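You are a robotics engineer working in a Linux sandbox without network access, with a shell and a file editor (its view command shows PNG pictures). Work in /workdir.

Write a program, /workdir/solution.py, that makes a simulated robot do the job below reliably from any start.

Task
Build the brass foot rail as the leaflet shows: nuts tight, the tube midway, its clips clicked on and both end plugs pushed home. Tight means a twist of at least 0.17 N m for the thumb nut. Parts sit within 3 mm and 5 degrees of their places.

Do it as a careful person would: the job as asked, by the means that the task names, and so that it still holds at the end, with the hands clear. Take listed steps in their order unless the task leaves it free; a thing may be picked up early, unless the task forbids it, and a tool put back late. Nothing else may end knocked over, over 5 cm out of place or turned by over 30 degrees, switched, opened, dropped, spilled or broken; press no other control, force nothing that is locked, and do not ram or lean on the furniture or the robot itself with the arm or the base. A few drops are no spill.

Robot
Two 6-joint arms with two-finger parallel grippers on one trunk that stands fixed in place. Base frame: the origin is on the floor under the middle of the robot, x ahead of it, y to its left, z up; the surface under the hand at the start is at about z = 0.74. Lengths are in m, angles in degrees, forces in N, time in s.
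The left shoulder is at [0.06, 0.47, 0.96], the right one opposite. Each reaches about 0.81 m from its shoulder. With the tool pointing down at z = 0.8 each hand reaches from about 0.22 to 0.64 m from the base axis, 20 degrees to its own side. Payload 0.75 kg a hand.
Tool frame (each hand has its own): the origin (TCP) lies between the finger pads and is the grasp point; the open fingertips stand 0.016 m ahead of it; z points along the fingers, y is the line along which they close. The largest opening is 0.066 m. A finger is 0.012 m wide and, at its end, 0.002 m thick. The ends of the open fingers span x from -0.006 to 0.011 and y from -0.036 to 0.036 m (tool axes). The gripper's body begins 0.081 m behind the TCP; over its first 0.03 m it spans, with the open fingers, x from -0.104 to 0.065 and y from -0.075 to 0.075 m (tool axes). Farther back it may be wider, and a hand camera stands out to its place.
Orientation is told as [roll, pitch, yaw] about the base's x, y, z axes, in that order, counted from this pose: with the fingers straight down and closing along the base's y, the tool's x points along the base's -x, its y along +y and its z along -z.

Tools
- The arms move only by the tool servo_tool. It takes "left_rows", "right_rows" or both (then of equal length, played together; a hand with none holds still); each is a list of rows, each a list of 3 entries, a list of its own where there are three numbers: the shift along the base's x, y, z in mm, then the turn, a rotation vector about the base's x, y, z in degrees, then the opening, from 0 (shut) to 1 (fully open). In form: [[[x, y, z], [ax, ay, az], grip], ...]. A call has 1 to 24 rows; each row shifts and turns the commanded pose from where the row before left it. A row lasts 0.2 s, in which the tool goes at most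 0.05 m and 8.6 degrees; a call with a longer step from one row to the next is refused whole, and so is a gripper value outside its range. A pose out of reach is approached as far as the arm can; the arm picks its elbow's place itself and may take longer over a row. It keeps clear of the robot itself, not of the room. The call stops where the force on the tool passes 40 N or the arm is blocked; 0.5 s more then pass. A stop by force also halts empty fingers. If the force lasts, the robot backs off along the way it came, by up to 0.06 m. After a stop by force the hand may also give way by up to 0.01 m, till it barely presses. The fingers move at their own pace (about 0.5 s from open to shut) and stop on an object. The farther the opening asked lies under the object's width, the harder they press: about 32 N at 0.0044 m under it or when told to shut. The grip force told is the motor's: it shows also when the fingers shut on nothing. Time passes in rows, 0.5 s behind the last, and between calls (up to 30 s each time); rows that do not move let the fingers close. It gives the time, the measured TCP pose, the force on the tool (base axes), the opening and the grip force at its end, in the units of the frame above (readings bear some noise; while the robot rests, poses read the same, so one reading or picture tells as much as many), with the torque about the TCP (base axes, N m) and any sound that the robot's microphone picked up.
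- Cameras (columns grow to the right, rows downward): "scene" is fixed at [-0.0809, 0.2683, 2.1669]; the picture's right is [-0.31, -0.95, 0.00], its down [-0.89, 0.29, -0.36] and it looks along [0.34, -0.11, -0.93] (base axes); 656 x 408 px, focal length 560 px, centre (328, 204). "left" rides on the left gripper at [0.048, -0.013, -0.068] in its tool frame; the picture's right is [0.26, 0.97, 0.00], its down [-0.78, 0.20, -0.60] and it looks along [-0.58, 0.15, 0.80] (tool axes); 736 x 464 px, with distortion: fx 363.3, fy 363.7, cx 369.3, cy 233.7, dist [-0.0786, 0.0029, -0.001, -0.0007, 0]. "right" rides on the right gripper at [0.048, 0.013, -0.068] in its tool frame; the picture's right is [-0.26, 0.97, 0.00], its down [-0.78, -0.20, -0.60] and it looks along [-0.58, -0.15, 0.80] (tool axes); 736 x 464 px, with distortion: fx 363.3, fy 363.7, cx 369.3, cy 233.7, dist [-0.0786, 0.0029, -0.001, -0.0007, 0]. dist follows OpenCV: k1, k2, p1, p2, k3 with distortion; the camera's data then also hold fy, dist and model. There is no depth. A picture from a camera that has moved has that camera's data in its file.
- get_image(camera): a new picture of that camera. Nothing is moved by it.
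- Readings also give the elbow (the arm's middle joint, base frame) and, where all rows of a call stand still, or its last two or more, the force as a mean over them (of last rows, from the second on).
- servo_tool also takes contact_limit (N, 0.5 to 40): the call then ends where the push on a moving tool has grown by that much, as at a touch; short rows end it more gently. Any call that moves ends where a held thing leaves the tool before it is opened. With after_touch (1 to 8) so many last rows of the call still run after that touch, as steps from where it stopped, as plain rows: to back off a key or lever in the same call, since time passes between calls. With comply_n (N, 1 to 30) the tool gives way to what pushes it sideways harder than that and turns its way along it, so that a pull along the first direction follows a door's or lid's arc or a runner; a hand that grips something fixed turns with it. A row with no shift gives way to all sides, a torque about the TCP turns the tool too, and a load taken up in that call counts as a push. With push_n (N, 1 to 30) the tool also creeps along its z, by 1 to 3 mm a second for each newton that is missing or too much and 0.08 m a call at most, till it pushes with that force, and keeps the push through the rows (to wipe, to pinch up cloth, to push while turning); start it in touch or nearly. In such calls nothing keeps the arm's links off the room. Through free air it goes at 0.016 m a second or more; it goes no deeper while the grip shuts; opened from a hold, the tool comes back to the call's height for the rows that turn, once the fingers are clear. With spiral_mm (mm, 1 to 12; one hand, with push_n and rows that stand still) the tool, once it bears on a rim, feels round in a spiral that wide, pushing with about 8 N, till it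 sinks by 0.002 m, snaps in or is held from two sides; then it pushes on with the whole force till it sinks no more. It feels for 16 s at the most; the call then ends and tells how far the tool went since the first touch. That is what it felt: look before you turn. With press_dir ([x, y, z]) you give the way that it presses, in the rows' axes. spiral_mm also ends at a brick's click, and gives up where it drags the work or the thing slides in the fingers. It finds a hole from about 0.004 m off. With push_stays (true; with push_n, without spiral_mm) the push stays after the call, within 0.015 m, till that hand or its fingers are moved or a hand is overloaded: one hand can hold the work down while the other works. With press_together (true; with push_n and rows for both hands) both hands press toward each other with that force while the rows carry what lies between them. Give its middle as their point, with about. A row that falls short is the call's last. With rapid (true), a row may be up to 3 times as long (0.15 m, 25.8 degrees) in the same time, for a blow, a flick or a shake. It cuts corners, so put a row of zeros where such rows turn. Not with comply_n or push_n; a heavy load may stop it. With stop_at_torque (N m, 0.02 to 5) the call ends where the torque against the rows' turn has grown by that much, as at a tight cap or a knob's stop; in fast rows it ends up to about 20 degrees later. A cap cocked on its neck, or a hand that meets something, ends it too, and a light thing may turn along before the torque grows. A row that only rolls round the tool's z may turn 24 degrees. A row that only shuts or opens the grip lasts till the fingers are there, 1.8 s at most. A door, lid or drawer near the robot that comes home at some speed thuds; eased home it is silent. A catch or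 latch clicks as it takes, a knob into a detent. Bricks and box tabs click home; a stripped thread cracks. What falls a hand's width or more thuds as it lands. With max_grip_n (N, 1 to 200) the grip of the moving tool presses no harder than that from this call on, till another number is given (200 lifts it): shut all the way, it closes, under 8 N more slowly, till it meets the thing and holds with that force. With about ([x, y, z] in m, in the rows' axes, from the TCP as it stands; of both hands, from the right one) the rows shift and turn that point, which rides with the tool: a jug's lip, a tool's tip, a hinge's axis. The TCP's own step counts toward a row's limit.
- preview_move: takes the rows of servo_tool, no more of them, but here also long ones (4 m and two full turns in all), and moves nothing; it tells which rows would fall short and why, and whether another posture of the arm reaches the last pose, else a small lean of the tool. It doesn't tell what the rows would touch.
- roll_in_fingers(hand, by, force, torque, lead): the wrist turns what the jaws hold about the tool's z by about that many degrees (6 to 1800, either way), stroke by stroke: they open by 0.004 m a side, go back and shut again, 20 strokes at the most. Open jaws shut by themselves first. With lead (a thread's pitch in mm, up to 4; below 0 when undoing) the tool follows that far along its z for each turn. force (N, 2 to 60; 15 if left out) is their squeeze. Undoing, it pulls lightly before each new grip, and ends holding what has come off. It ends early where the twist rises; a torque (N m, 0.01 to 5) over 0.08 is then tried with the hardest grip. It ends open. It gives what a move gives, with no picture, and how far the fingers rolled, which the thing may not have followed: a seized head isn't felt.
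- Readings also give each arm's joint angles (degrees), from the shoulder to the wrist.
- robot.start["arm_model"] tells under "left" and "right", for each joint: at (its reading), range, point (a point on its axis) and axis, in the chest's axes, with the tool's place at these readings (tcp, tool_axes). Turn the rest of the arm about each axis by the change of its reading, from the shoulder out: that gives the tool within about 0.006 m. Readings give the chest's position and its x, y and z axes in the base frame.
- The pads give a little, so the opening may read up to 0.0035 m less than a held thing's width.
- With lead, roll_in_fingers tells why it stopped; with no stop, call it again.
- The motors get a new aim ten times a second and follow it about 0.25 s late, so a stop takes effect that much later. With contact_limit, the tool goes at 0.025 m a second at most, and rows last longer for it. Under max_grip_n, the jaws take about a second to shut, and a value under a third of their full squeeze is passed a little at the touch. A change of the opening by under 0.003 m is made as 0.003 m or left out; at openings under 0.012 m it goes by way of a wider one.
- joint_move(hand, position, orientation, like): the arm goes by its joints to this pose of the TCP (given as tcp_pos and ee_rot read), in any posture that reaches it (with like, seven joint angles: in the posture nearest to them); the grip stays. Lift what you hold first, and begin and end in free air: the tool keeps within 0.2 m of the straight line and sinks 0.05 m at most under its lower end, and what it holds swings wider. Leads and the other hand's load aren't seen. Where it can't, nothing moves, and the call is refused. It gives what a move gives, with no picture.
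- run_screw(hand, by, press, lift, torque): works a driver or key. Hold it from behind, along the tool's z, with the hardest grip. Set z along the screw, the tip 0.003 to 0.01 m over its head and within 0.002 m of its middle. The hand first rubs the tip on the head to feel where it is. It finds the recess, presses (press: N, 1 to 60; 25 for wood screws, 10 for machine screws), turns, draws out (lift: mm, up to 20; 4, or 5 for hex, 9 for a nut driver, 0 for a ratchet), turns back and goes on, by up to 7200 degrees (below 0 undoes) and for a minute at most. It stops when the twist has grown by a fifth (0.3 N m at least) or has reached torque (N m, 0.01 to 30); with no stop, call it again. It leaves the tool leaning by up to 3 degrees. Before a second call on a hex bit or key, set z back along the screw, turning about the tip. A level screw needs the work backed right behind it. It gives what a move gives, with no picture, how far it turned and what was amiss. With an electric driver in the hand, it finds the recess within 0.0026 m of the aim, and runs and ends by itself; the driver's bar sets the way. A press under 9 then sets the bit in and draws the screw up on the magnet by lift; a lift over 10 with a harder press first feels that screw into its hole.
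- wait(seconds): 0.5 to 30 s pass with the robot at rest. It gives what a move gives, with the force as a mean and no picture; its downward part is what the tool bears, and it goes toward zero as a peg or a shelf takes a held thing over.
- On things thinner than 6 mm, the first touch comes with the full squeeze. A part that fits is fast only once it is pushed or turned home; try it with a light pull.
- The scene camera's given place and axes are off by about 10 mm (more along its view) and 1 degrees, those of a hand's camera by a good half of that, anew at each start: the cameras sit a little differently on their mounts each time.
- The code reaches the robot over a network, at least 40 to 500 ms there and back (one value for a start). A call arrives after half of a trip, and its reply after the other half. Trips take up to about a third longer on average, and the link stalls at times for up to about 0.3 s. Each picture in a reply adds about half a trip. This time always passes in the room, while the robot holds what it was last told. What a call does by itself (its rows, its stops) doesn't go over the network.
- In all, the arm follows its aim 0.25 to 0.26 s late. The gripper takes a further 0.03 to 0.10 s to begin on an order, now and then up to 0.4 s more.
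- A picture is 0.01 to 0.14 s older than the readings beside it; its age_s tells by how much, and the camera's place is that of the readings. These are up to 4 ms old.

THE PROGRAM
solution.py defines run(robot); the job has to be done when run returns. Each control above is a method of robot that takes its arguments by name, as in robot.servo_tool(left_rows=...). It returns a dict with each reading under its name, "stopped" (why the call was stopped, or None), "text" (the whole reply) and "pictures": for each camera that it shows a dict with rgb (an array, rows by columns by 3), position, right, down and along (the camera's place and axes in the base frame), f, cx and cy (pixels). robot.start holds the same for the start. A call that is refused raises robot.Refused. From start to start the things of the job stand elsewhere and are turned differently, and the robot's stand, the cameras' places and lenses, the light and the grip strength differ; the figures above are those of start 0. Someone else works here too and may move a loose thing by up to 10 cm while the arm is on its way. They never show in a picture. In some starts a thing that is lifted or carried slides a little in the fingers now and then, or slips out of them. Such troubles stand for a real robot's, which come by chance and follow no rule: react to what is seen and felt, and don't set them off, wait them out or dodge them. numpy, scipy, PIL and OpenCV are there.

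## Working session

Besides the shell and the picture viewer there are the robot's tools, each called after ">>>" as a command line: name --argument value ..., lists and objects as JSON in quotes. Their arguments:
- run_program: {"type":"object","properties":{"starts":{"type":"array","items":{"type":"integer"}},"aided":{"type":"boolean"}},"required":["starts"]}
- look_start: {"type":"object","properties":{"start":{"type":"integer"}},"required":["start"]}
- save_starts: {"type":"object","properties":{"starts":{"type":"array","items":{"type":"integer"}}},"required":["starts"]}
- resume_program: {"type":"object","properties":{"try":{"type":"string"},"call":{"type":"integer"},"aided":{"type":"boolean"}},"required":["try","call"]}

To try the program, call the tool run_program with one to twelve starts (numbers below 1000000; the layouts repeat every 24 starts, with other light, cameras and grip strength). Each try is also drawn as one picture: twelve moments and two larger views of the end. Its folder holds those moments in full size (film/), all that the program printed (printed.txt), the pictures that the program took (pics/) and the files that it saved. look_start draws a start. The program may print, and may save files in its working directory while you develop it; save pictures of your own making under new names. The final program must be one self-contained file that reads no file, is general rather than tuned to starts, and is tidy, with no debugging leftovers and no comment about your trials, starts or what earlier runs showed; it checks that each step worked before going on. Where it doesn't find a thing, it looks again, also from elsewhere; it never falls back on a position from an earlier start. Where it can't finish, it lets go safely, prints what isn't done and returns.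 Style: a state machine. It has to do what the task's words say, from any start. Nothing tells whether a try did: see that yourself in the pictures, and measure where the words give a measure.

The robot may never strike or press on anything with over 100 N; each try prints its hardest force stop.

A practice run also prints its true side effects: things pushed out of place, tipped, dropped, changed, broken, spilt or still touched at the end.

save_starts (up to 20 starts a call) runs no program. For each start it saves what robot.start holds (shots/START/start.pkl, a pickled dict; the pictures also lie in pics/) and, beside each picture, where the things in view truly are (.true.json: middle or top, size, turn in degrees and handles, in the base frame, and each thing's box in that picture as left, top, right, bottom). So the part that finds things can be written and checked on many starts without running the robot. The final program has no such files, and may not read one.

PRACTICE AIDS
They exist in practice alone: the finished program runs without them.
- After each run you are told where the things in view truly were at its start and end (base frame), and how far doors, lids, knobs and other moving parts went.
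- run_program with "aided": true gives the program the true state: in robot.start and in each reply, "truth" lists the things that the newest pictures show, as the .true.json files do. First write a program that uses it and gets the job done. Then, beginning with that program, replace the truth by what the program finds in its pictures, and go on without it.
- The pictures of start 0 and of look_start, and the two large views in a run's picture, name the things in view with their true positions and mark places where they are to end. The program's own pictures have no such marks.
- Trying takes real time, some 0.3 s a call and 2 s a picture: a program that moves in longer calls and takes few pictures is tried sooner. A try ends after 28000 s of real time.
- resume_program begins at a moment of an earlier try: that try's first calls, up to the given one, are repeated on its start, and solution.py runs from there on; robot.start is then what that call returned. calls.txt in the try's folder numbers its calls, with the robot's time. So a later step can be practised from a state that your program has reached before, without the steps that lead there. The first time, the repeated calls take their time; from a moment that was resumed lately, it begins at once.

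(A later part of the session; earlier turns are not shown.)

>>> run_program --starts '[240,241,242,243,244,245,246,247,248,249,250,251]' --aided false

```text
start 240: the program ran to its end; ended at 2104 s after 931 calls; force stops 0; side effects: none; picture: runs/046_start240/film.png
truly, at the start (base frame, m): oak block middle [0.361, 0.494, 0.749], turned -170.0 degrees; rail bracket middle [0.354, -0.321, 0.766], turned 84.0 degrees; oak block middle [0.481, 0.334, 0.749], turned -6.0 degrees; rail bracket middle [0.634, -0.275, 0.766], turned -19.0 degrees; brass tube middle [0.33, 0.07, 0.771], turned -180.0 degrees; end plug middle [0.494, -0.229, 0.762], turned 51.0 degrees; end plug middle [0.545, -0.39, 0.762], turned -135.0 degrees; thumb nut middle [0.263, 0.152, 0.746], turned 34.0 degrees; thumb nut middle [0.62, -0.119, 0.746], turned 6.0 degrees; thumb nut middle [0.414, -0.074, 0.746], turned 20.0 degrees; thumb nut middle [0.434, 0.203, 0.746], turned -53.0 degrees; saddle clip middle [0.637, 0.413, 0.757], turned -98.0 degrees; saddle clip middle [0.549, 0.538, 0.757], turned 62.0 degrees
truly, at the end (base frame, m): oak block middle [0.51, -0.064, 0.771], turned -90.0 degrees; rail bracket middle [0.509, -0.065, 0.807], turned -90.0 degrees; oak block middle [0.509, 0.206, 0.771], turned -90.0 degrees; rail bracket middle [0.509, 0.206, 0.807], turned 90.0 degrees; brass tube middle [0.509, 0.083, 0.832], turned 0.0 degrees; end plug middle [0.509, -0.145, 0.831], turned 173.0 degrees; end plug middle [0.405, 0.323, 0.758], turned 40.0 degrees; thumb nut middle [0.51, 0.255, 0.792], turned 21.0 degrees; saddle clip middle [0.509, 0.206, 0.84], turned -91.0 degrees; saddle clip middle [0.428, -0.065, 0.757], turned -71.0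 degrees
insert: the plug is not in its place
fetch: the plug can't be made out in the fingers
recover: the plug slipped out of the fingers
snap: the clip did not click
snap: the clip did not click
snap: the clip did not click
snap: the clip did not click
snap: the clip did not click
insert: the plug does not go into its place
not done: tube, clip, plug, plug

start 241: the program ran to its end; ended at 1747 s after 772 calls; force stops 0; side effects: none; picture: runs/046_start241/film.png
truly, at the start (base frame, m): oak block middle [0.303, 0.236, 0.749], turned -103.0 degrees; rail bracket middle [0.385, -0.436, 0.766], turned -131.0 degrees; oak block middle [0.68, 0.263, 0.749], turned 65.0 degrees; rail bracket middle [0.591, -0.26, 0.766], turned 92.0 degrees; brass tube middle [0.33, -0.13, 0.771], turned -180.0 degrees; end plug middle [0.695, -0.419, 0.762], turned -55.0 degrees; end plug middle [0.59, -0.459, 0.762], turned 131.0 degrees; thumb nut middle [0.272, -0.131, 0.746], turned 173.0 degrees; thumb nut middle [0.434, -0.024, 0.746], turned 12.0 degrees; thumb nut middle [0.385, -0.303, 0.746], turned 61.0 degrees; thumb nut middle [0.39, -0.021, 0.746], turned -111.0 degrees; saddle clip middle [0.396, 0.189, 0.757], turned -173.0 degrees; saddle clip middle [0.419, 0.272, 0.757], turned 134.0 degrees; leaflet middle [0.749, -0.065, 0.873], turned -93.0 degrees
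truly, at the end (base frame, m): oak block middle [0.509, -0.265, 0.771], turned 90.0 degrees; rail bracket middle [0.509, -0.266, 0.807], turned -90.0 degrees; oak block middle [0.509, 0.006, 0.771], turned -90.0 degrees; rail bracket middle [0.509, 0.006, 0.807], turned 90.0 degrees; brass tube middle [0.509, -0.131, 0.832], turned 0.0 degrees; end plug middle [0.509, 0.086, 0.832], turned 0.0 degrees; end plug middle [0.509, -0.347, 0.832], turned -180.0 degrees; thumb nut middle [0.51, -0.215, 0.792], turned -162.0 degrees; thumb nut middle [0.51, 0.055, 0.792], turned -163.0 degrees; saddle clip middle [0.509, 0.006, 0.84], turned -90.0 degrees; saddle clip middle [0.509, -0.266, 0.84], turned -90.0 degrees
the foot rail is built

start 242: the program ran to its end; ended at 1386 s after 711 calls; force stops 0; side effects: none; picture: runs/046_start242/film.png
truly, at the start (base frame, m): oak block middle [0.326, 0.455, 0.749], turned 113.0 degrees; rail bracket middle [0.449, -0.229, 0.766], turned 75.0 degrees; oak block middle [0.502, 0.378, 0.749], turned 70.0 degrees; rail bracket middle [0.328, -0.254, 0.766], turned 72.0 degrees; brass tube middle [0.33, 0.07, 0.771], turned 180.0 degrees; end plug middle [0.581, -0.042, 0.762], turned -64.0 degrees; end plug middle [0.449, -0.358, 0.762], turned -28.0 degrees; thumb nut middle [0.266, 0.194, 0.746], turned -82.0 degrees; thumb nut middle [0.275, -0.018, 0.746], turned 13.0 degrees; thumb nut middle [0.576, 0.133, 0.746], turned 53.0 degrees; thumb nut middle [0.387, 0.011, 0.746], turned 61.0 degrees; saddle clip middle [0.427, 0.212, 0.757], turned 56.0 degrees; saddle clip middle [0.671, 0.495, 0.757], turned -96.0 degrees
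truly, at the end (base frame, m): oak block middle [0.51, -0.064, 0.771], turned -90.0 degrees; rail bracket middle [0.509, 0.206, 0.807], turned -90.0 degrees; oak block middle [0.509, 0.206, 0.771], turned -90.0 degrees; rail bracket middle [0.509, -0.065, 0.807], turned -90.0 degrees; brass tube middle [0.509, 0.07, 0.832], turned 0.0 degrees; end plug middle [0.509, 0.287, 0.832], turned 0.0 degrees; end plug middle [0.509, -0.146, 0.832], turned 0.0 degrees; saddle clip middle [0.509, 0.206, 0.84], turned 91.0 degrees; saddle clip middle [0.509, -0.065, 0.84], turned 90.0 degrees
insert: the bracket slipped out of the fingers
the foot rail is built

start 243: the program ran to its end; ended at 1682 s after 824 calls; force stops 0; side effects: none; picture: runs/046_start243/film.png
truly, at the start (base frame, m): oak block middle [0.442, 0.43, 0.749], turned -114.0 degrees; rail bracket middle [0.307, -0.296, 0.766], turned -90.0 degrees; oak block middle [0.679, 0.493, 0.749], turned -120.0 degrees; rail bracket middle [0.583, -0.427, 0.766], turned 47.0 degrees; brass tube middle [0.33, 0.07, 0.771], turned -180.0 degrees; end plug middle [0.51, -0.24, 0.762], turned 165.0 degrees; end plug middle [0.429, -0.392, 0.762], turned -13.0 degrees; thumb nut middle [0.271, 0.227, 0.746], turned 142.0 degrees; thumb nut middle [0.407, 0.038, 0.746], turned 9.0 degrees; thumb nut middle [0.589, 0.149, 0.746], turned -11.0 degrees; thumb nut middle [0.271, 0.058, 0.746], turned -158.0 degrees; saddle clip middle [0.424, 0.273, 0.757], turned -112.0 degrees; saddle clip middle [0.545, 0.501, 0.757], turned 32.0 degrees; leaflet middle [0.744, 0.139, 0.873], turned -92.0 degrees
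truly, at the end (base frame, m): oak block middle [0.51, -0.065, 0.771], turned -90.0 degrees; rail bracket middle [0.509, 0.206, 0.807], turned -90.0 degrees; oak block middle [0.509, 0.206, 0.771], turned -90.0 degrees; rail bracket middle [0.509, -0.065, 0.807], turned 90.0 degrees; brass tube middle [0.509, 0.071, 0.832], turned 1.0 degrees; end plug middle [0.509, 0.287, 0.832], turned -180.0 degrees; end plug middle [0.509, -0.146, 0.832], turned 0.0 degrees; saddle clip middle [0.509, 0.206, 0.84], turned -91.0 degrees; saddle clip middle [0.509, -0.065, 0.84], turned -90.0 degrees
insert: the block slipped out of the fingers
fetch: the bracket slipped out of the fingers
insert: the bracket slipped out of the fingers
insert: the nut slipped out of the fingers
the foot rail is built

start 244: the program ran to its end; ended at 2076 s after 1110 calls; force stops 0; side effects: none; picture: runs/046_start244/film.png
truly, at the start (base frame, m): oak block middle [0.348, 0.383, 0.749], turned -83.0 degrees; rail bracket middle [0.326, -0.321, 0.766], turned -80.0 degrees; oak block middle [0.502, 0.324, 0.749], turned 85.0 degrees; rail bracket middle [0.459, -0.265, 0.766], turned -75.0 degrees; brass tube middle [0.38, 0.02, 0.771], turned -180.0 degrees; end plug middle [0.488, -0.123, 0.762], turned -152.0 degrees; end plug middle [0.617, -0.481, 0.762], turned -42.0 degrees; thumb nut middle [0.638, -0.052, 0.746], turned -129.0 degrees; thumb nut middle [0.657, -0.136, 0.746], turned 158.0 degrees; thumb nut middle [0.329, 0.141, 0.746], turned -108.0 degrees; thumb nut middle [0.32, -0.108, 0.746], turned 112.0 degrees; saddle clip middle [0.441, 0.042, 0.757], turned -22.0 degrees; saddle clip middle [0.554, 0.454, 0.757], turned 147.0 degrees
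truly, at the end (base frame, m): oak block middle [0.56, 0.156, 0.771], turned 89.0 degrees; rail bracket middle [0.559, -0.116, 0.807], turned 90.0 degrees; oak block middle [0.559, -0.115, 0.771], turned 90.0 degrees; rail bracket middle [0.56, 0.156, 0.807], turned -91.0 degrees; brass tube middle [0.56, 0.02, 0.832], turned 2.0 degrees; end plug middle [0.56, 0.237, 0.832], turned 0.0 degrees; end plug middle [0.559, -0.196, 0.832], turned 0.0 degrees; thumb nut middle [0.56, 0.205, 0.792], turned 107.0 degrees; thumb nut middle [0.56, -0.065, 0.792], turned 96.0 degrees; thumb nut middle [0.56, 0.105, 0.792], turned 71.0 degrees; thumb nut middle [0.56, -0.165, 0.792], turned 141.0 degrees; saddle clip middle [0.559, -0.116, 0.84], turned -89.0 degrees; saddle clip middle [0.56, 0.156, 0.84], turned 88.0 degrees
fetch: the bracket is not where it was
insert: the nut does not go into its place
the foot rail is built

start 245: the program ran to its end; ended at 1681 s after 717 calls; force stops 0; side effects: none; picture: runs/046_start245/film.png
truly, at the start (base frame, m): oak block middle [0.313, 0.477, 0.749], turned -124.0 degrees; rail bracket middle [0.492, -0.404, 0.766], turned -30.0 degrees; oak block middle [0.47, 0.505, 0.749], turned -6.0 degrees; rail bracket middle [0.375, -0.257, 0.766], turned 172.0 degrees; brass tube middle [0.33, 0.07, 0.771], turned -180.0 degrees; end plug middle [0.596, -0.159, 0.762], turned -148.0 degrees; end plug middle [0.377, -0.427, 0.762], turned -115.0 degrees; thumb nut middle [0.355, 0.375, 0.746], turned -14.0 degrees; thumb nut middle [0.4, 0.11, 0.746], turned 100.0 degrees; thumb nut middle [0.444, -0.033, 0.746], turned 59.0 degrees; thumb nut middle [0.382, -0.02, 0.746], turned -1.0 degrees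; saddle clip middle [0.6, 0.246, 0.757], turned -40.0 degrees; saddle clip middle [0.653, 0.341, 0.757], turned -77.0 degrees
truly, at the end (base frame, m): oak block middle [0.51, -0.065, 0.771], turned -90.0 degrees; rail bracket middle [0.51, -0.064, 0.807], turned -90.0 degrees; oak block middle [0.511, 0.205, 0.771], turned -90.0 degrees; rail bracket middle [0.51, 0.205, 0.807], turned 90.0 degrees; brass tube middle [0.51, 0.07, 0.832], turned 0.0 degrees; end plug middle [0.51, 0.286, 0.832], turned 180.0 degrees; end plug middle [0.51, -0.147, 0.832], turned 180.0 degrees; saddle clip middle [0.51, 0.205, 0.84], turned -90.0 degrees; saddle clip middle [0.51, -0.064, 0.84], turned 90.0 degrees
fetch: the fingers missed the nut
the foot rail is built

start 246: the program ran to its end; ended at 2055 s after 1139 calls; force stops 0; side effects: none; picture: runs/046_start246/film.png
truly, at the start (base frame, m): oak block middle [0.41, 0.335, 0.749], turned -20.0 degrees; rail bracket middle [0.354, -0.374, 0.766], turned 58.0 degrees; oak block middle [0.449, 0.455, 0.749], turned 157.0 degrees; rail bracket middle [0.523, -0.269, 0.766], turned 13.0 degrees; brass tube middle [0.38, 0.02, 0.771], turned 180.0 degrees; end plug middle [0.64, -0.273, 0.762], turned -34.0 degrees; end plug middle [0.465, -0.415, 0.762], turned -134.0 degrees; thumb nut middle [0.457, -0.058, 0.746], turned -55.0 degrees; thumb nut middle [0.33, 0.158, 0.746], turned 42.0 degrees; thumb nut middle [0.476, -0.19, 0.746], turned 163.0 degrees; thumb nut middle [0.627, -0.081, 0.746], turned 146.0 degrees; saddle clip middle [0.526, 0.293, 0.757], turned -169.0 degrees; saddle clip middle [0.6, 0.39, 0.757], turned -176.0 degrees
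truly, at the end (base frame, m): oak block middle [0.559, -0.116, 0.771], turned -90.0 degrees; rail bracket middle [0.559, -0.115, 0.807], turned -90.0 degrees; oak block middle [0.56, 0.156, 0.771], turned -90.0 degrees; rail bracket middle [0.56, 0.154, 0.807], turned -90.0 degrees; brass tube middle [0.559, 0.021, 0.832], turned 0.0 degrees; end plug middle [0.56, 0.238, 0.832], turned 180.0 degrees; end plug middle [0.559, -0.195, 0.832], turned 0.0 degrees; thumb nut middle [0.56, 0.205, 0.792], turned -126.0 degrees; thumb nut middle [0.56, -0.165, 0.792], turned 161.0 degrees; saddle clip middle [0.56, 0.154, 0.84], turned -90.0 degrees; saddle clip middle [0.559, -0.115, 0.84], turned 90.0 degrees
fetch: the fingers missed the clip
insert: the plug can't be made out in the fingers
the foot rail is built

start 247: the program ran to its end; ended at 1627 s after 866 calls; force stops 0; side effects: none; picture: runs/046_start247/film.png
truly, at the start (base frame, m): oak block middle [0.344, 0.322, 0.749], turned 17.0 degrees; rail bracket middle [0.358, -0.424, 0.766], turned -93.0 degrees; oak block middle [0.497, 0.287, 0.749], turned -73.0 degrees; rail bracket middle [0.482, -0.407, 0.766], turned -71.0 degrees; brass tube middle [0.38, -0.08, 0.771], turned -180.0 degrees; end plug middle [0.639, -0.433, 0.762], turned -84.0 degrees; end plug middle [0.566, -0.543, 0.762], turned -17.0 degrees; thumb nut middle [0.441, -0.274, 0.746], turned 74.0 degrees; thumb nut middle [0.437, -0.03, 0.746], turned -112.0 degrees; thumb nut middle [0.584, -0.376, 0.746], turned -65.0 degrees; thumb nut middle [0.317, -0.307, 0.746], turned -101.0 degrees; saddle clip middle [0.693, 0.229, 0.757], turned -139.0 degrees; saddle clip middle [0.73, 0.344, 0.757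], turned 14.0 degrees
truly, at the end (base frame, m): oak block middle [0.56, -0.215, 0.771], turned -90.0 degrees; rail bracket middle [0.559, 0.055, 0.807], turned -90.0 degrees; oak block middle [0.56, 0.056, 0.771], turned -90.0 degrees; rail bracket middle [0.559, -0.214, 0.807], turned -90.0 degrees; brass tube middle [0.559, -0.08, 0.832], turned -8.0 degrees; end plug middle [0.559, 0.136, 0.832], turned 0.0 degrees; end plug middle [0.56, -0.297, 0.832], turned -180.0 degrees; thumb nut middle [0.56, -0.165, 0.792], turned -31.0 degrees; thumb nut middle [0.56, 0.105, 0.792], turned -55.0 degrees; saddle clip middle [0.559, 0.055, 0.84], turned -90.0 degrees; saddle clip middle [0.559, -0.214, 0.84], turned -91.0 degrees
fetch: the block slipped out of the fingers
fetch: the bracket slipped out of the fingers
fetch: the nut is not where it was
the foot rail is built

start 248: the program ran to its end; ended at 1602 s after 779 calls; force stops 0; side effects: none; picture: runs/046_start248/film.png
truly, at the start (base frame, m): oak block middle [0.664, 0.495, 0.749], turned 100.0 degrees; rail bracket middle [0.305, -0.349, 0.766], turned -122.0 degrees; oak block middle [0.386, 0.404, 0.749], turned -102.0 degrees; rail bracket middle [0.533, -0.243, 0.766], turned 99.0 degrees; brass tube middle [0.33, 0.07, 0.771], turned 180.0 degrees; end plug middle [0.6, -0.111, 0.762], turned -67.0 degrees; end plug middle [0.547, -0.421, 0.762], turned 109.0 degrees; thumb nut middle [0.423, 0.297, 0.746], turned 110.0 degrees; thumb nut middle [0.386, 0.255, 0.746], turned -94.0 degrees; thumb nut middle [0.356, -0.182, 0.746], turned -105.0 degrees; thumb nut middle [0.31, -0.182, 0.746], turned 9.0 degrees; saddle clip middle [0.516, 0.345, 0.757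], turned 60.0 degrees; saddle clip middle [0.47, 0.455, 0.757], turned -104.0 degrees
truly, at the end (base frame, m): oak block middle [0.51, -0.065, 0.771], turned 90.0 degrees; rail bracket middle [0.51, 0.205, 0.807], turned -90.0 degrees; oak block middle [0.509, 0.206, 0.771], turned 90.0 degrees; rail bracket middle [0.509, -0.065, 0.807], turned 90.0 degrees; brass tube middle [0.51, 0.07, 0.832], turned -1.0 degrees; end plug middle [0.51, 0.286, 0.832], turned 0.0 degrees; end plug middle [0.509, -0.147, 0.832], turned 0.0 degrees; saddle clip middle [0.51, 0.205, 0.84], turned 90.0 degrees; saddle clip middle [0.509, -0.065, 0.84], turned 90.0 degrees
snap: the clip did not click
the foot rail is built

start 249: the program ran to its end; ended at 1541 s after 659 calls; force stops 0; side effects: none; picture: runs/046_start249/film.png
truly, at the start (base frame, m): oak block middle [0.392, 0.429, 0.749], turned 0.0 degrees; rail bracket middle [0.635, -0.364, 0.766], turned 103.0 degrees; oak block middle [0.372, 0.273, 0.749], turned -91.0 degrees; rail bracket middle [0.306, -0.294, 0.766], turned 120.0 degrees; brass tube middle [0.28, 0.02, 0.771], turned 180.0 degrees; end plug middle [0.499, -0.29, 0.762], turned -101.0 degrees; end plug middle [0.315, -0.42, 0.762], turned -88.0 degrees; thumb nut middle [0.229, 0.016, 0.746], turned -89.0 degrees; thumb nut middle [0.333, -0.052, 0.746], turned 180.0 degrees; thumb nut middle [0.386, -0.043, 0.746], turned -55.0 degrees; thumb nut middle [0.527, -0.344, 0.746], turned -105.0 degrees; saddle clip middle [0.449, 0.285, 0.757], turned -25.0 degrees; saddle clip middle [0.562, 0.336, 0.757], turned 148.0 degrees
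truly, at the end (base frame, m): oak block middle [0.459, 0.156, 0.771], turned -90.0 degrees; rail bracket middle [0.459, 0.156, 0.807], turned 90.0 degrees; oak block middle [0.46, -0.115, 0.771], turned -90.0 degrees; rail bracket middle [0.459, -0.115, 0.807], turned 90.0 degrees; brass tube middle [0.459, 0.019, 0.832], turned 0.0 degrees; end plug middle [0.459, -0.197, 0.832], turned 180.0 degrees; end plug middle [0.459, 0.236, 0.832], turned 0.0 degrees; thumb nut middle [0.46, -0.165, 0.792], turned -137.0 degrees; saddle clip middle [0.459, 0.156, 0.84], turned 90.0 degrees; saddle clip middle [0.459, -0.115, 0.84], turned -90.0 degrees
fetch: the block slipped out of the fingers
the foot rail is built

start 250: the program ran to its end; ended at 2394 s after 1298 calls; force stops 0; side effects: none; picture: runs/046_start250/film.png
truly, at the start (base frame, m): oak block middle [0.407, 0.362, 0.749], turned 87.0 degrees; rail bracket middle [0.644, -0.362, 0.766], turned 140.0 degrees; oak block middle [0.503, 0.306, 0.749], turned -96.0 degrees; rail bracket middle [0.392, -0.36, 0.766], turned -115.0 degrees; brass tube middle [0.43, -0.03, 0.771], turned -180.0 degrees; end plug middle [0.683, -0.202, 0.762], turned -1.0 degrees; end plug middle [0.63, -0.519, 0.762], turned 93.0 degrees; thumb nut middle [0.568, 0.215, 0.746], turned -159.0 degrees; thumb nut middle [0.496, -0.199, 0.746], turned -153.0 degrees; thumb nut middle [0.503, 0.2, 0.746], turned -26.0 degrees; thumb nut middle [0.51, -0.086, 0.746], turned -22.0 degrees; saddle clip middle [0.698, 0.307, 0.757], turned -171.0 degrees; saddle clip middle [0.699, 0.473, 0.757], turned 130.0 degrees
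truly, at the end (base frame, m): oak block middle [0.611, -0.165, 0.771], turned 90.0 degrees; rail bracket middle [0.61, -0.164, 0.807], turned 89.0 degrees; oak block middle [0.61, 0.106, 0.771], turned -91.0 degrees; rail bracket middle [0.61, 0.106, 0.807], turned -91.0 degrees; brass tube middle [0.61, -0.03, 0.832], turned 0.0 degrees; end plug middle [0.61, 0.187, 0.832], turned 0.0 degrees; end plug middle [0.61, -0.246, 0.832], turned 0.0 degrees; thumb nut middle [0.61, 0.155, 0.792], turned -125.0 degrees; thumb nut middle [0.61, -0.115, 0.792], turned 78.0 degrees; thumb nut middle [0.61, 0.055, 0.792], turned 68.0 degrees; thumb nut middle [0.61, -0.215, 0.792], turned -43.0 degrees; saddle clip middle [0.61, -0.164, 0.84], turned 89.0 degrees; saddle clip middle [0.61, 0.106, 0.84], turned 89.0 degrees
the foot rail is built

start 251: the program ran to its end; ended at 1639 s after 729 calls; force stops 0; side effects: none; picture: runs/046_start251/film.png
truly, at the start (base frame, m): oak block middle [0.383, 0.501, 0.749], turned -93.0 degrees; rail bracket middle [0.341, -0.193, 0.766], turned -91.0 degrees; oak block middle [0.641, 0.528, 0.749], turned -153.0 degrees; rail bracket middle [0.444, -0.299, 0.766], turned -91.0 degrees; brass tube middle [0.33, 0.12, 0.771], turned 180.0 degrees; end plug middle [0.642, -0.101, 0.762], turned -43.0 degrees; end plug middle [0.538, -0.199, 0.762], turned 5.0 degrees; thumb nut middle [0.28, 0.248, 0.746], turned 128.0 degrees; thumb nut middle [0.438, 0.186, 0.746], turned 58.0 degrees; thumb nut middle [0.379, 0.116, 0.746], turned -93.0 degrees; thumb nut middle [0.604, 0.087, 0.746], turned -15.0 degrees; saddle clip middle [0.489, 0.37, 0.757], turned 110.0 degrees; saddle clip middle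 [0.412, 0.35, 0.757], turned 140.0 degrees
truly, at the end (base frame, m): oak block middle [0.51, -0.015, 0.771], turned -90.0 degrees; rail bracket middle [0.509, 0.255, 0.807], turned 90.0 degrees; oak block middle [0.509, 0.255, 0.771], turned 90.0 degrees; rail bracket middle [0.509, -0.016, 0.807], turned 90.0 degrees; brass tube middle [0.509, 0.119, 0.832], turned -26.0 degrees; end plug middle [0.509, 0.336, 0.832], turned 180.0 degrees; thumb nut middle [0.51, 0.305, 0.792], turned -79.0 degrees; saddle clip middle [0.509, 0.255, 0.84], turned 90.0 degrees; saddle clip middle [0.509, -0.016, 0.84], turned 90.0 degrees
fetch: the block is not where it was
the foot rail is built
```

View /workdir/runs/046_start240/film.png

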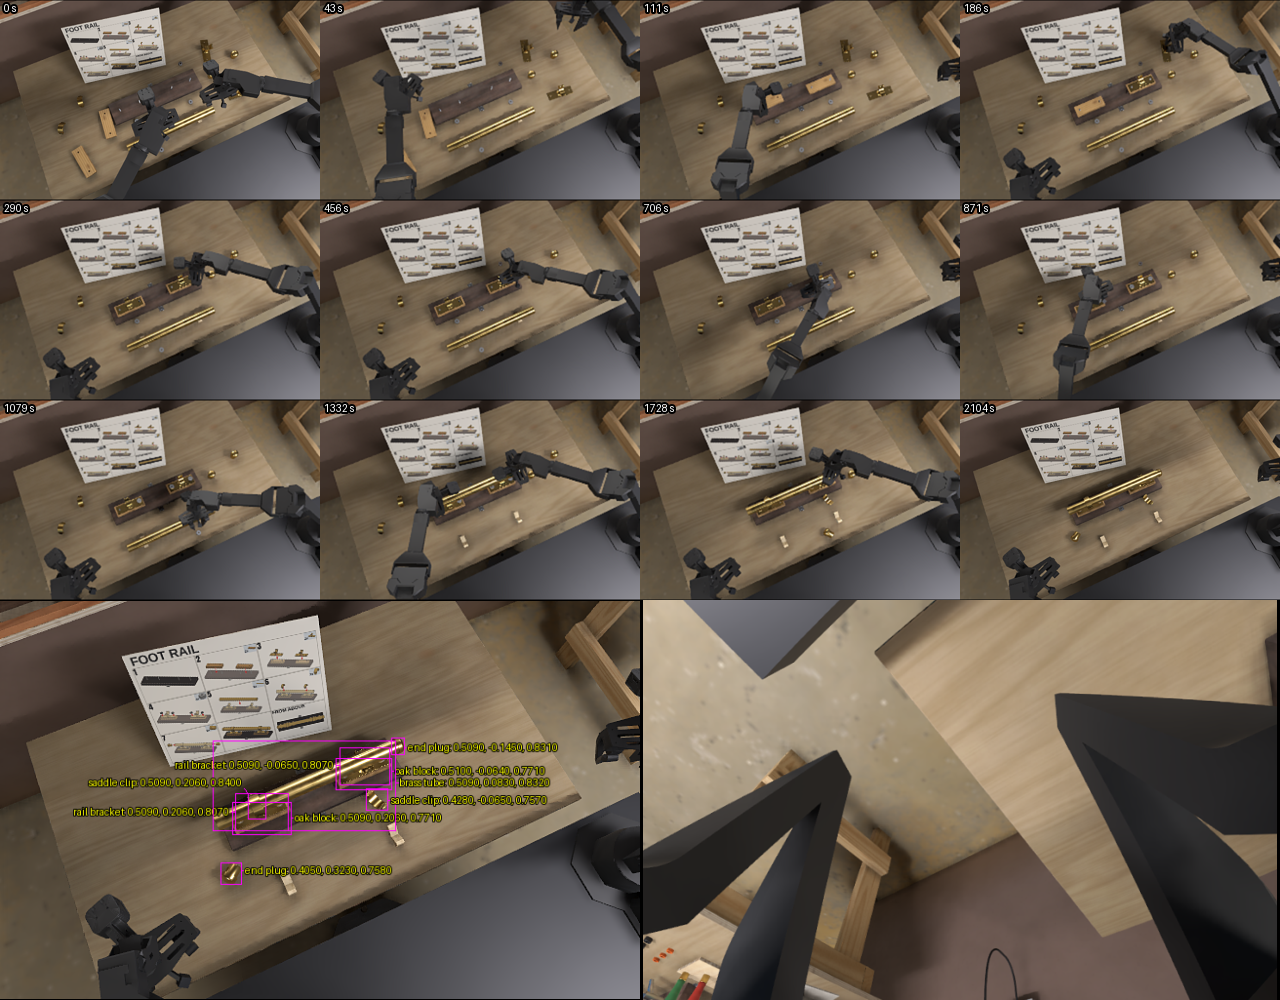

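```bash
cd /workdir && ls runs/046_start240 runs/046_start240/film && ls runs/046_start240/pics | wc -l && grep -n -i -E "snap|click|pop|thud|heard|left the tool" runs/046_start240/calls.txt | cut -c1-260 | head -30; tail -5 runs/046_start240/calls.txt | cut -c1-300; cat dev/pic.py
```

```text
runs/046_start240:
calls.txt
film
film.png
pics
printed.txt
solution.py

runs/046_start240/film:
00_0s.png
01_43s.png
02_111s.png
03_186s.png
04_290s.png
05_456s.png
06_706s.png
07_871s.png
08_1079s.png
09_1332s.png
10_1728s.png
11_2104s.png
368
927 2093.2 s servo_tool
928 2096.2 s servo_tool
929 2097.7 s servo_tool
930 2099.8 s servo_tool
931 2103.8 s servo_tool
# pic.py rundir call [call...]: pictures taken at or just before those calls
exec(open('/workdir/dev/lib.py').read())
d=sys.argv[1]; R=[e for e in loadrec(d) if e[0]!='note']; ims=[]; sc=float([a for a in sys.argv if a[0]=='x'][0][1:]) if any(a[0]=='x' for a in sys.argv) else .7
import re
m=re.search(r'call (\d+)',open(d+'/log.txt').read()); off=int(m.group(1))
for c in [int(a) for a in sys.argv[2:] if a[0]!='x']:
    k=max(i for i,e in enumerate(R) if i+off<=c and e[0]=='get_image'); cam,p=list(R[k][2]['pictures'].items())[0]
    im=cv2.resize(cv2.rotate(cv2.imread(p['file']),cv2.ROTATE_180),(int(736*sc),int(464*sc)),interpolation=cv2.INTER_AREA); cv2.putText(im,f'{k+off} {cam}',(5,15),0,.5,(0,0,255)); ims.append(im)
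grid(ims,min(len(ims),int(1600/736/sc)))
```

```bash
cd /workdir && ls runs/046_start240/pics | grep png | tail -95 | tr '\n' ' '; echo; awk '$2>1300' runs/046_start240/calls.txt | grep -v servo_tool | tr '\n' ';' | cut -c1-5000; grep -n "def grid" -A10 dev/lib.py
```

```text
605_right.png 608_left.png 613_left.png 616_left.png 623_right.png 632_right.png 634_right.png 636_right.png 639_right.png 642_right.png 644_right.png 653_right.png 656_left.png 661_left.png 663_left.png 665_left.png 670_left.png 674_left.png 676_left.png 686_left.png 688_left.png 689_right.png 692_right.png 697_right.png 699_right.png 701_right.png 706_right.png 708_right.png 711_right.png 716_right.png 718_right.png 720_right.png 724_right.png 726_right.png 729_right.png 731_left.png 732_right.png 735_right.png 743_right.png 750_right.png 752_right.png 755_right.png 758_left.png 761_right.png 767_right.png 773_right.png 775_right.png 777_left.png 779_left.png 784_right.png 786_right.png 796_right.png 799_right.png 812_right.png 815_right.png 829_right.png 832_right.png 846_right.png 849_right.png 863_right.png 868_left.png 878_left.png 880_left.png 881_right.png 884_right.png 893_right.png 897_right.png 899_right.png 906_right.png 910_right.png 913_left.png 914_right.png 917_left.png 925_left.png 928_left.png 930_left.png 937_left.png 939_left.png 944_left.png 946_left.png 952_left.png 954_left.png 958_left.png 960_left.png 964_left.png 966_left.png 970_left.png 972_left.png 977_left.png 979_left.png 984_left.png 986_left.png 989_left.png 991_left.png 995_left.png 
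526 1308.7 s joint_move;529 1316.5 s get_image;530 1317.5 s get_image;537 1332.3 s get_image;538 1333.3 s get_image;543 1342.3 s get_image;544 1343.3 s get_image;547 1354.6 s get_image;552 1363.2 s get_image;555 1372.5 s get_image;562 1389.9 s get_image;570 1403.0 s get_image;572 1408.1 s get_image;574 1411.5 s get_image;577 1416.2 s get_image;580 1421.3 s get_image;582 1427.2 s get_image;590 1441.7 s joint_move;591 1442.1 s get_image;594 1451.0 s get_image;599 1460.0 s get_image;601 1464.7 s get_image;603 1467.9 s get_image;608 1476.0 s get_image;611 1481.2 s get_image;613 1485.3 s get_image;622 1501.1 s joint_move;623 1501.5 s get_image;625 1506.4 s get_image;626 1507.2 s get_image;629 1515.3 s get_image;634 1523.4 s get_image;636 1529.8 s get_image;638 1533.3 s get_image;643 1541.1 s get_image;645 1544.2 s get_image;648 1549.3 s get_image;652 1556.6 s get_image;654 1562.7 s get_image;656 1566.7 s get_image;657 1568.9 s joint_move;658 1570.1 s joint_move;660 1573.0 s get_image;662 1578.5 s get_image;665 1586.4 s get_image;667 1592.4 s get_image;668 1593.3 s get_image;671 1603.6 s get_image;679 1616.7 s get_image;681 1620.8 s joint_move;683 1625.5 s joint_move;684 1626.6 s joint_move;686 1631.1 s get_image;688 1635.2 s get_image;690 1640.2 s get_image;693 1652.1 s get_image;696 1672.3 s get_image;702 1685.2 s get_image;708 1695.8 s get_image;710 1700.3 s get_image;712 1706.5 s get_image;714 1712.8 s get_image;718 1728.0 s get_image;720 1730.8 s get_image;729 1747.6 s joint_move;730 1748.0 s get_image;731 1750.5 s joint_move;733 1752.6 s get_image;745 1774.2 s joint_move;746 1774.6 s get_image;747 1777.1 s joint_move;749 1779.1 s get_image;762 1802.6 s joint_move;763 1803.0 s get_image;764 1805.5 s joint_move;766 1807.5 s get_image;778 1828.8 s joint_move;779 1829.2 s get_image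;780 1831.6 s joint_move;782 1833.6 s get_image;795 1856.7 s joint_move;796 1857.1 s get_image;797 1859.4 s joint_move;799 1864.2 s joint_move;801 1868.0 s get_image;810 1884.3 s joint_move;811 1884.7 s get_image;813 1889.5 s get_image;814 1890.4 s get_image;817 1897.2 s get_image;826 1911.5 s get_image;829 1920.3 s get_image;831 1924.7 s get_image;838 1936.4 s get_image;842 1943.7 s get_image;845 1954.4 s get_image;846 1955.4 s get_image;849 1965.5 s get_image;857 1978.4 s get_image;860 1986.6 s get_image;862 1989.6 s get_image;869 2000.7 s get_image;871 2003.6 s get_image;876 2011.7 s get_image;878 2014.8 s get_image;883 2022.7 s get_image;885 2025.7 s get_image;889 2032.2 s get_image;891 2035.2 s get_image;895 2041.7 s get_image;897 2044.7 s get_image;901 2051.0 s get_image;903 2054.1 s get_image;908 2062.2 s get_image;910 2065.2 s get_image;915 2073.1 s get_image;917 2076.1 s get_image;920 2081.2 s get_image;922 2084.2 s get_image;926 2090.6 s get_image;
20:def grid(ims,cols,f='/workdir/v/a.png'):
21-    ims=list(ims)
22-    while len(ims)%cols: ims.append(np.zeros_like(ims[0]))
23-    cv2.imwrite(f,np.vstack([np.hstack(ims[i:i+cols]) for i in range(0,len(ims),cols)]))
24-def colours(pic):
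25-    g=np.stack(np.meshgrid(np.arange(4,pic.width,12),np.arange(4,pic.height,12)),-1).reshape(-1,2)
26-    T=pic.camera.T; d,s,_=cast([],T[:3,3],pic.rays(g)@T[:3,:3].T); pic.sort_colours(g[s==TABLE])
27-KIND={'oak block':'block','rail bracket':'bracket','brass tube':'tube','end plug':'plug','thumb nut':'nut','saddle clip':'clip'}
28-def truepose(t):
29-    k=KIND[t['name']]
30-    return flat_pose(t['centre'][0],t['centre'][1],t['foot_top_z'][0],t['yaw']*DEG+(np.pi/2 if k=='tube' else 0))
```

View /workdir/runs/046_start251/film.png

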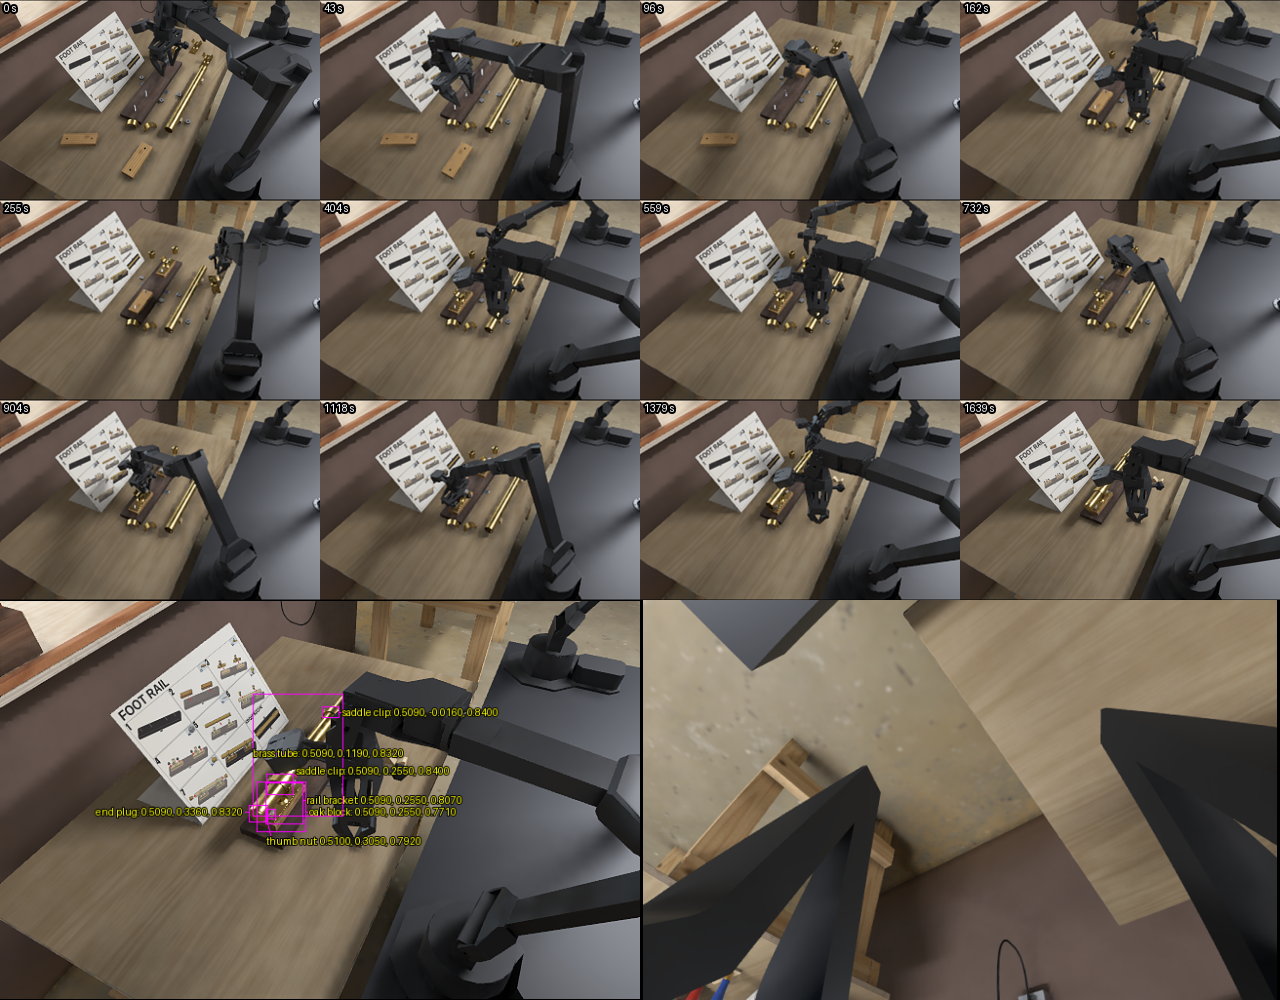

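```bash
cd /workdir && cat > dev/fp.py <<'E'
# fp.py rundir from to [xscale]: the program's pictures between two calls (final build)
import sys,glob,cv2,numpy as np,os
d=sys.argv[1]; a,b=int(sys.argv[2]),int(sys.argv[3]); sc=float(sys.argv[4]) if len(sys.argv)>4 else .5; out=sys.argv[5] if len(sys.argv)>5 else 'a'
calls=[l.split() for l in open(d+'/calls.txt') if 'get_image' in l]
pics=sorted((f for f in glob.glob(d+'/pics/*.png')),key=lambda f:int(os.path.basename(f).split('_')[0]))
pics=pics[len(pics)-len(calls):]
ims=[]
for c,f in zip(calls,pics):
    if a<=int(c[0])<=b:
        im=cv2.resize(cv2.rotate(cv2.imread(f),cv2.ROTATE_180),(int(736*sc),int(464*sc)),interpolation=cv2.INTER_AREA); cv2.putText(im,f'{c[0]} {os.path.basename(f)[:-4]}',(5,15),0,.5,(0,0,255)); ims.append(im)
cols=min(len(ims),int(1600/736/sc))
while len(ims)%cols: ims.append(np.zeros_like(ims[0]))
cv2.imwrite(f'/workdir/v/{out}.png',np.vstack([np.hstack(ims[i:i+cols]) for i in range(0,len(ims),cols)]))
E
python3 dev/fp.py runs/046_start240 625 720 .42 a; python3 dev/fp.py runs/046_start251 719 729 .5 b
```

```text
(no output)
```

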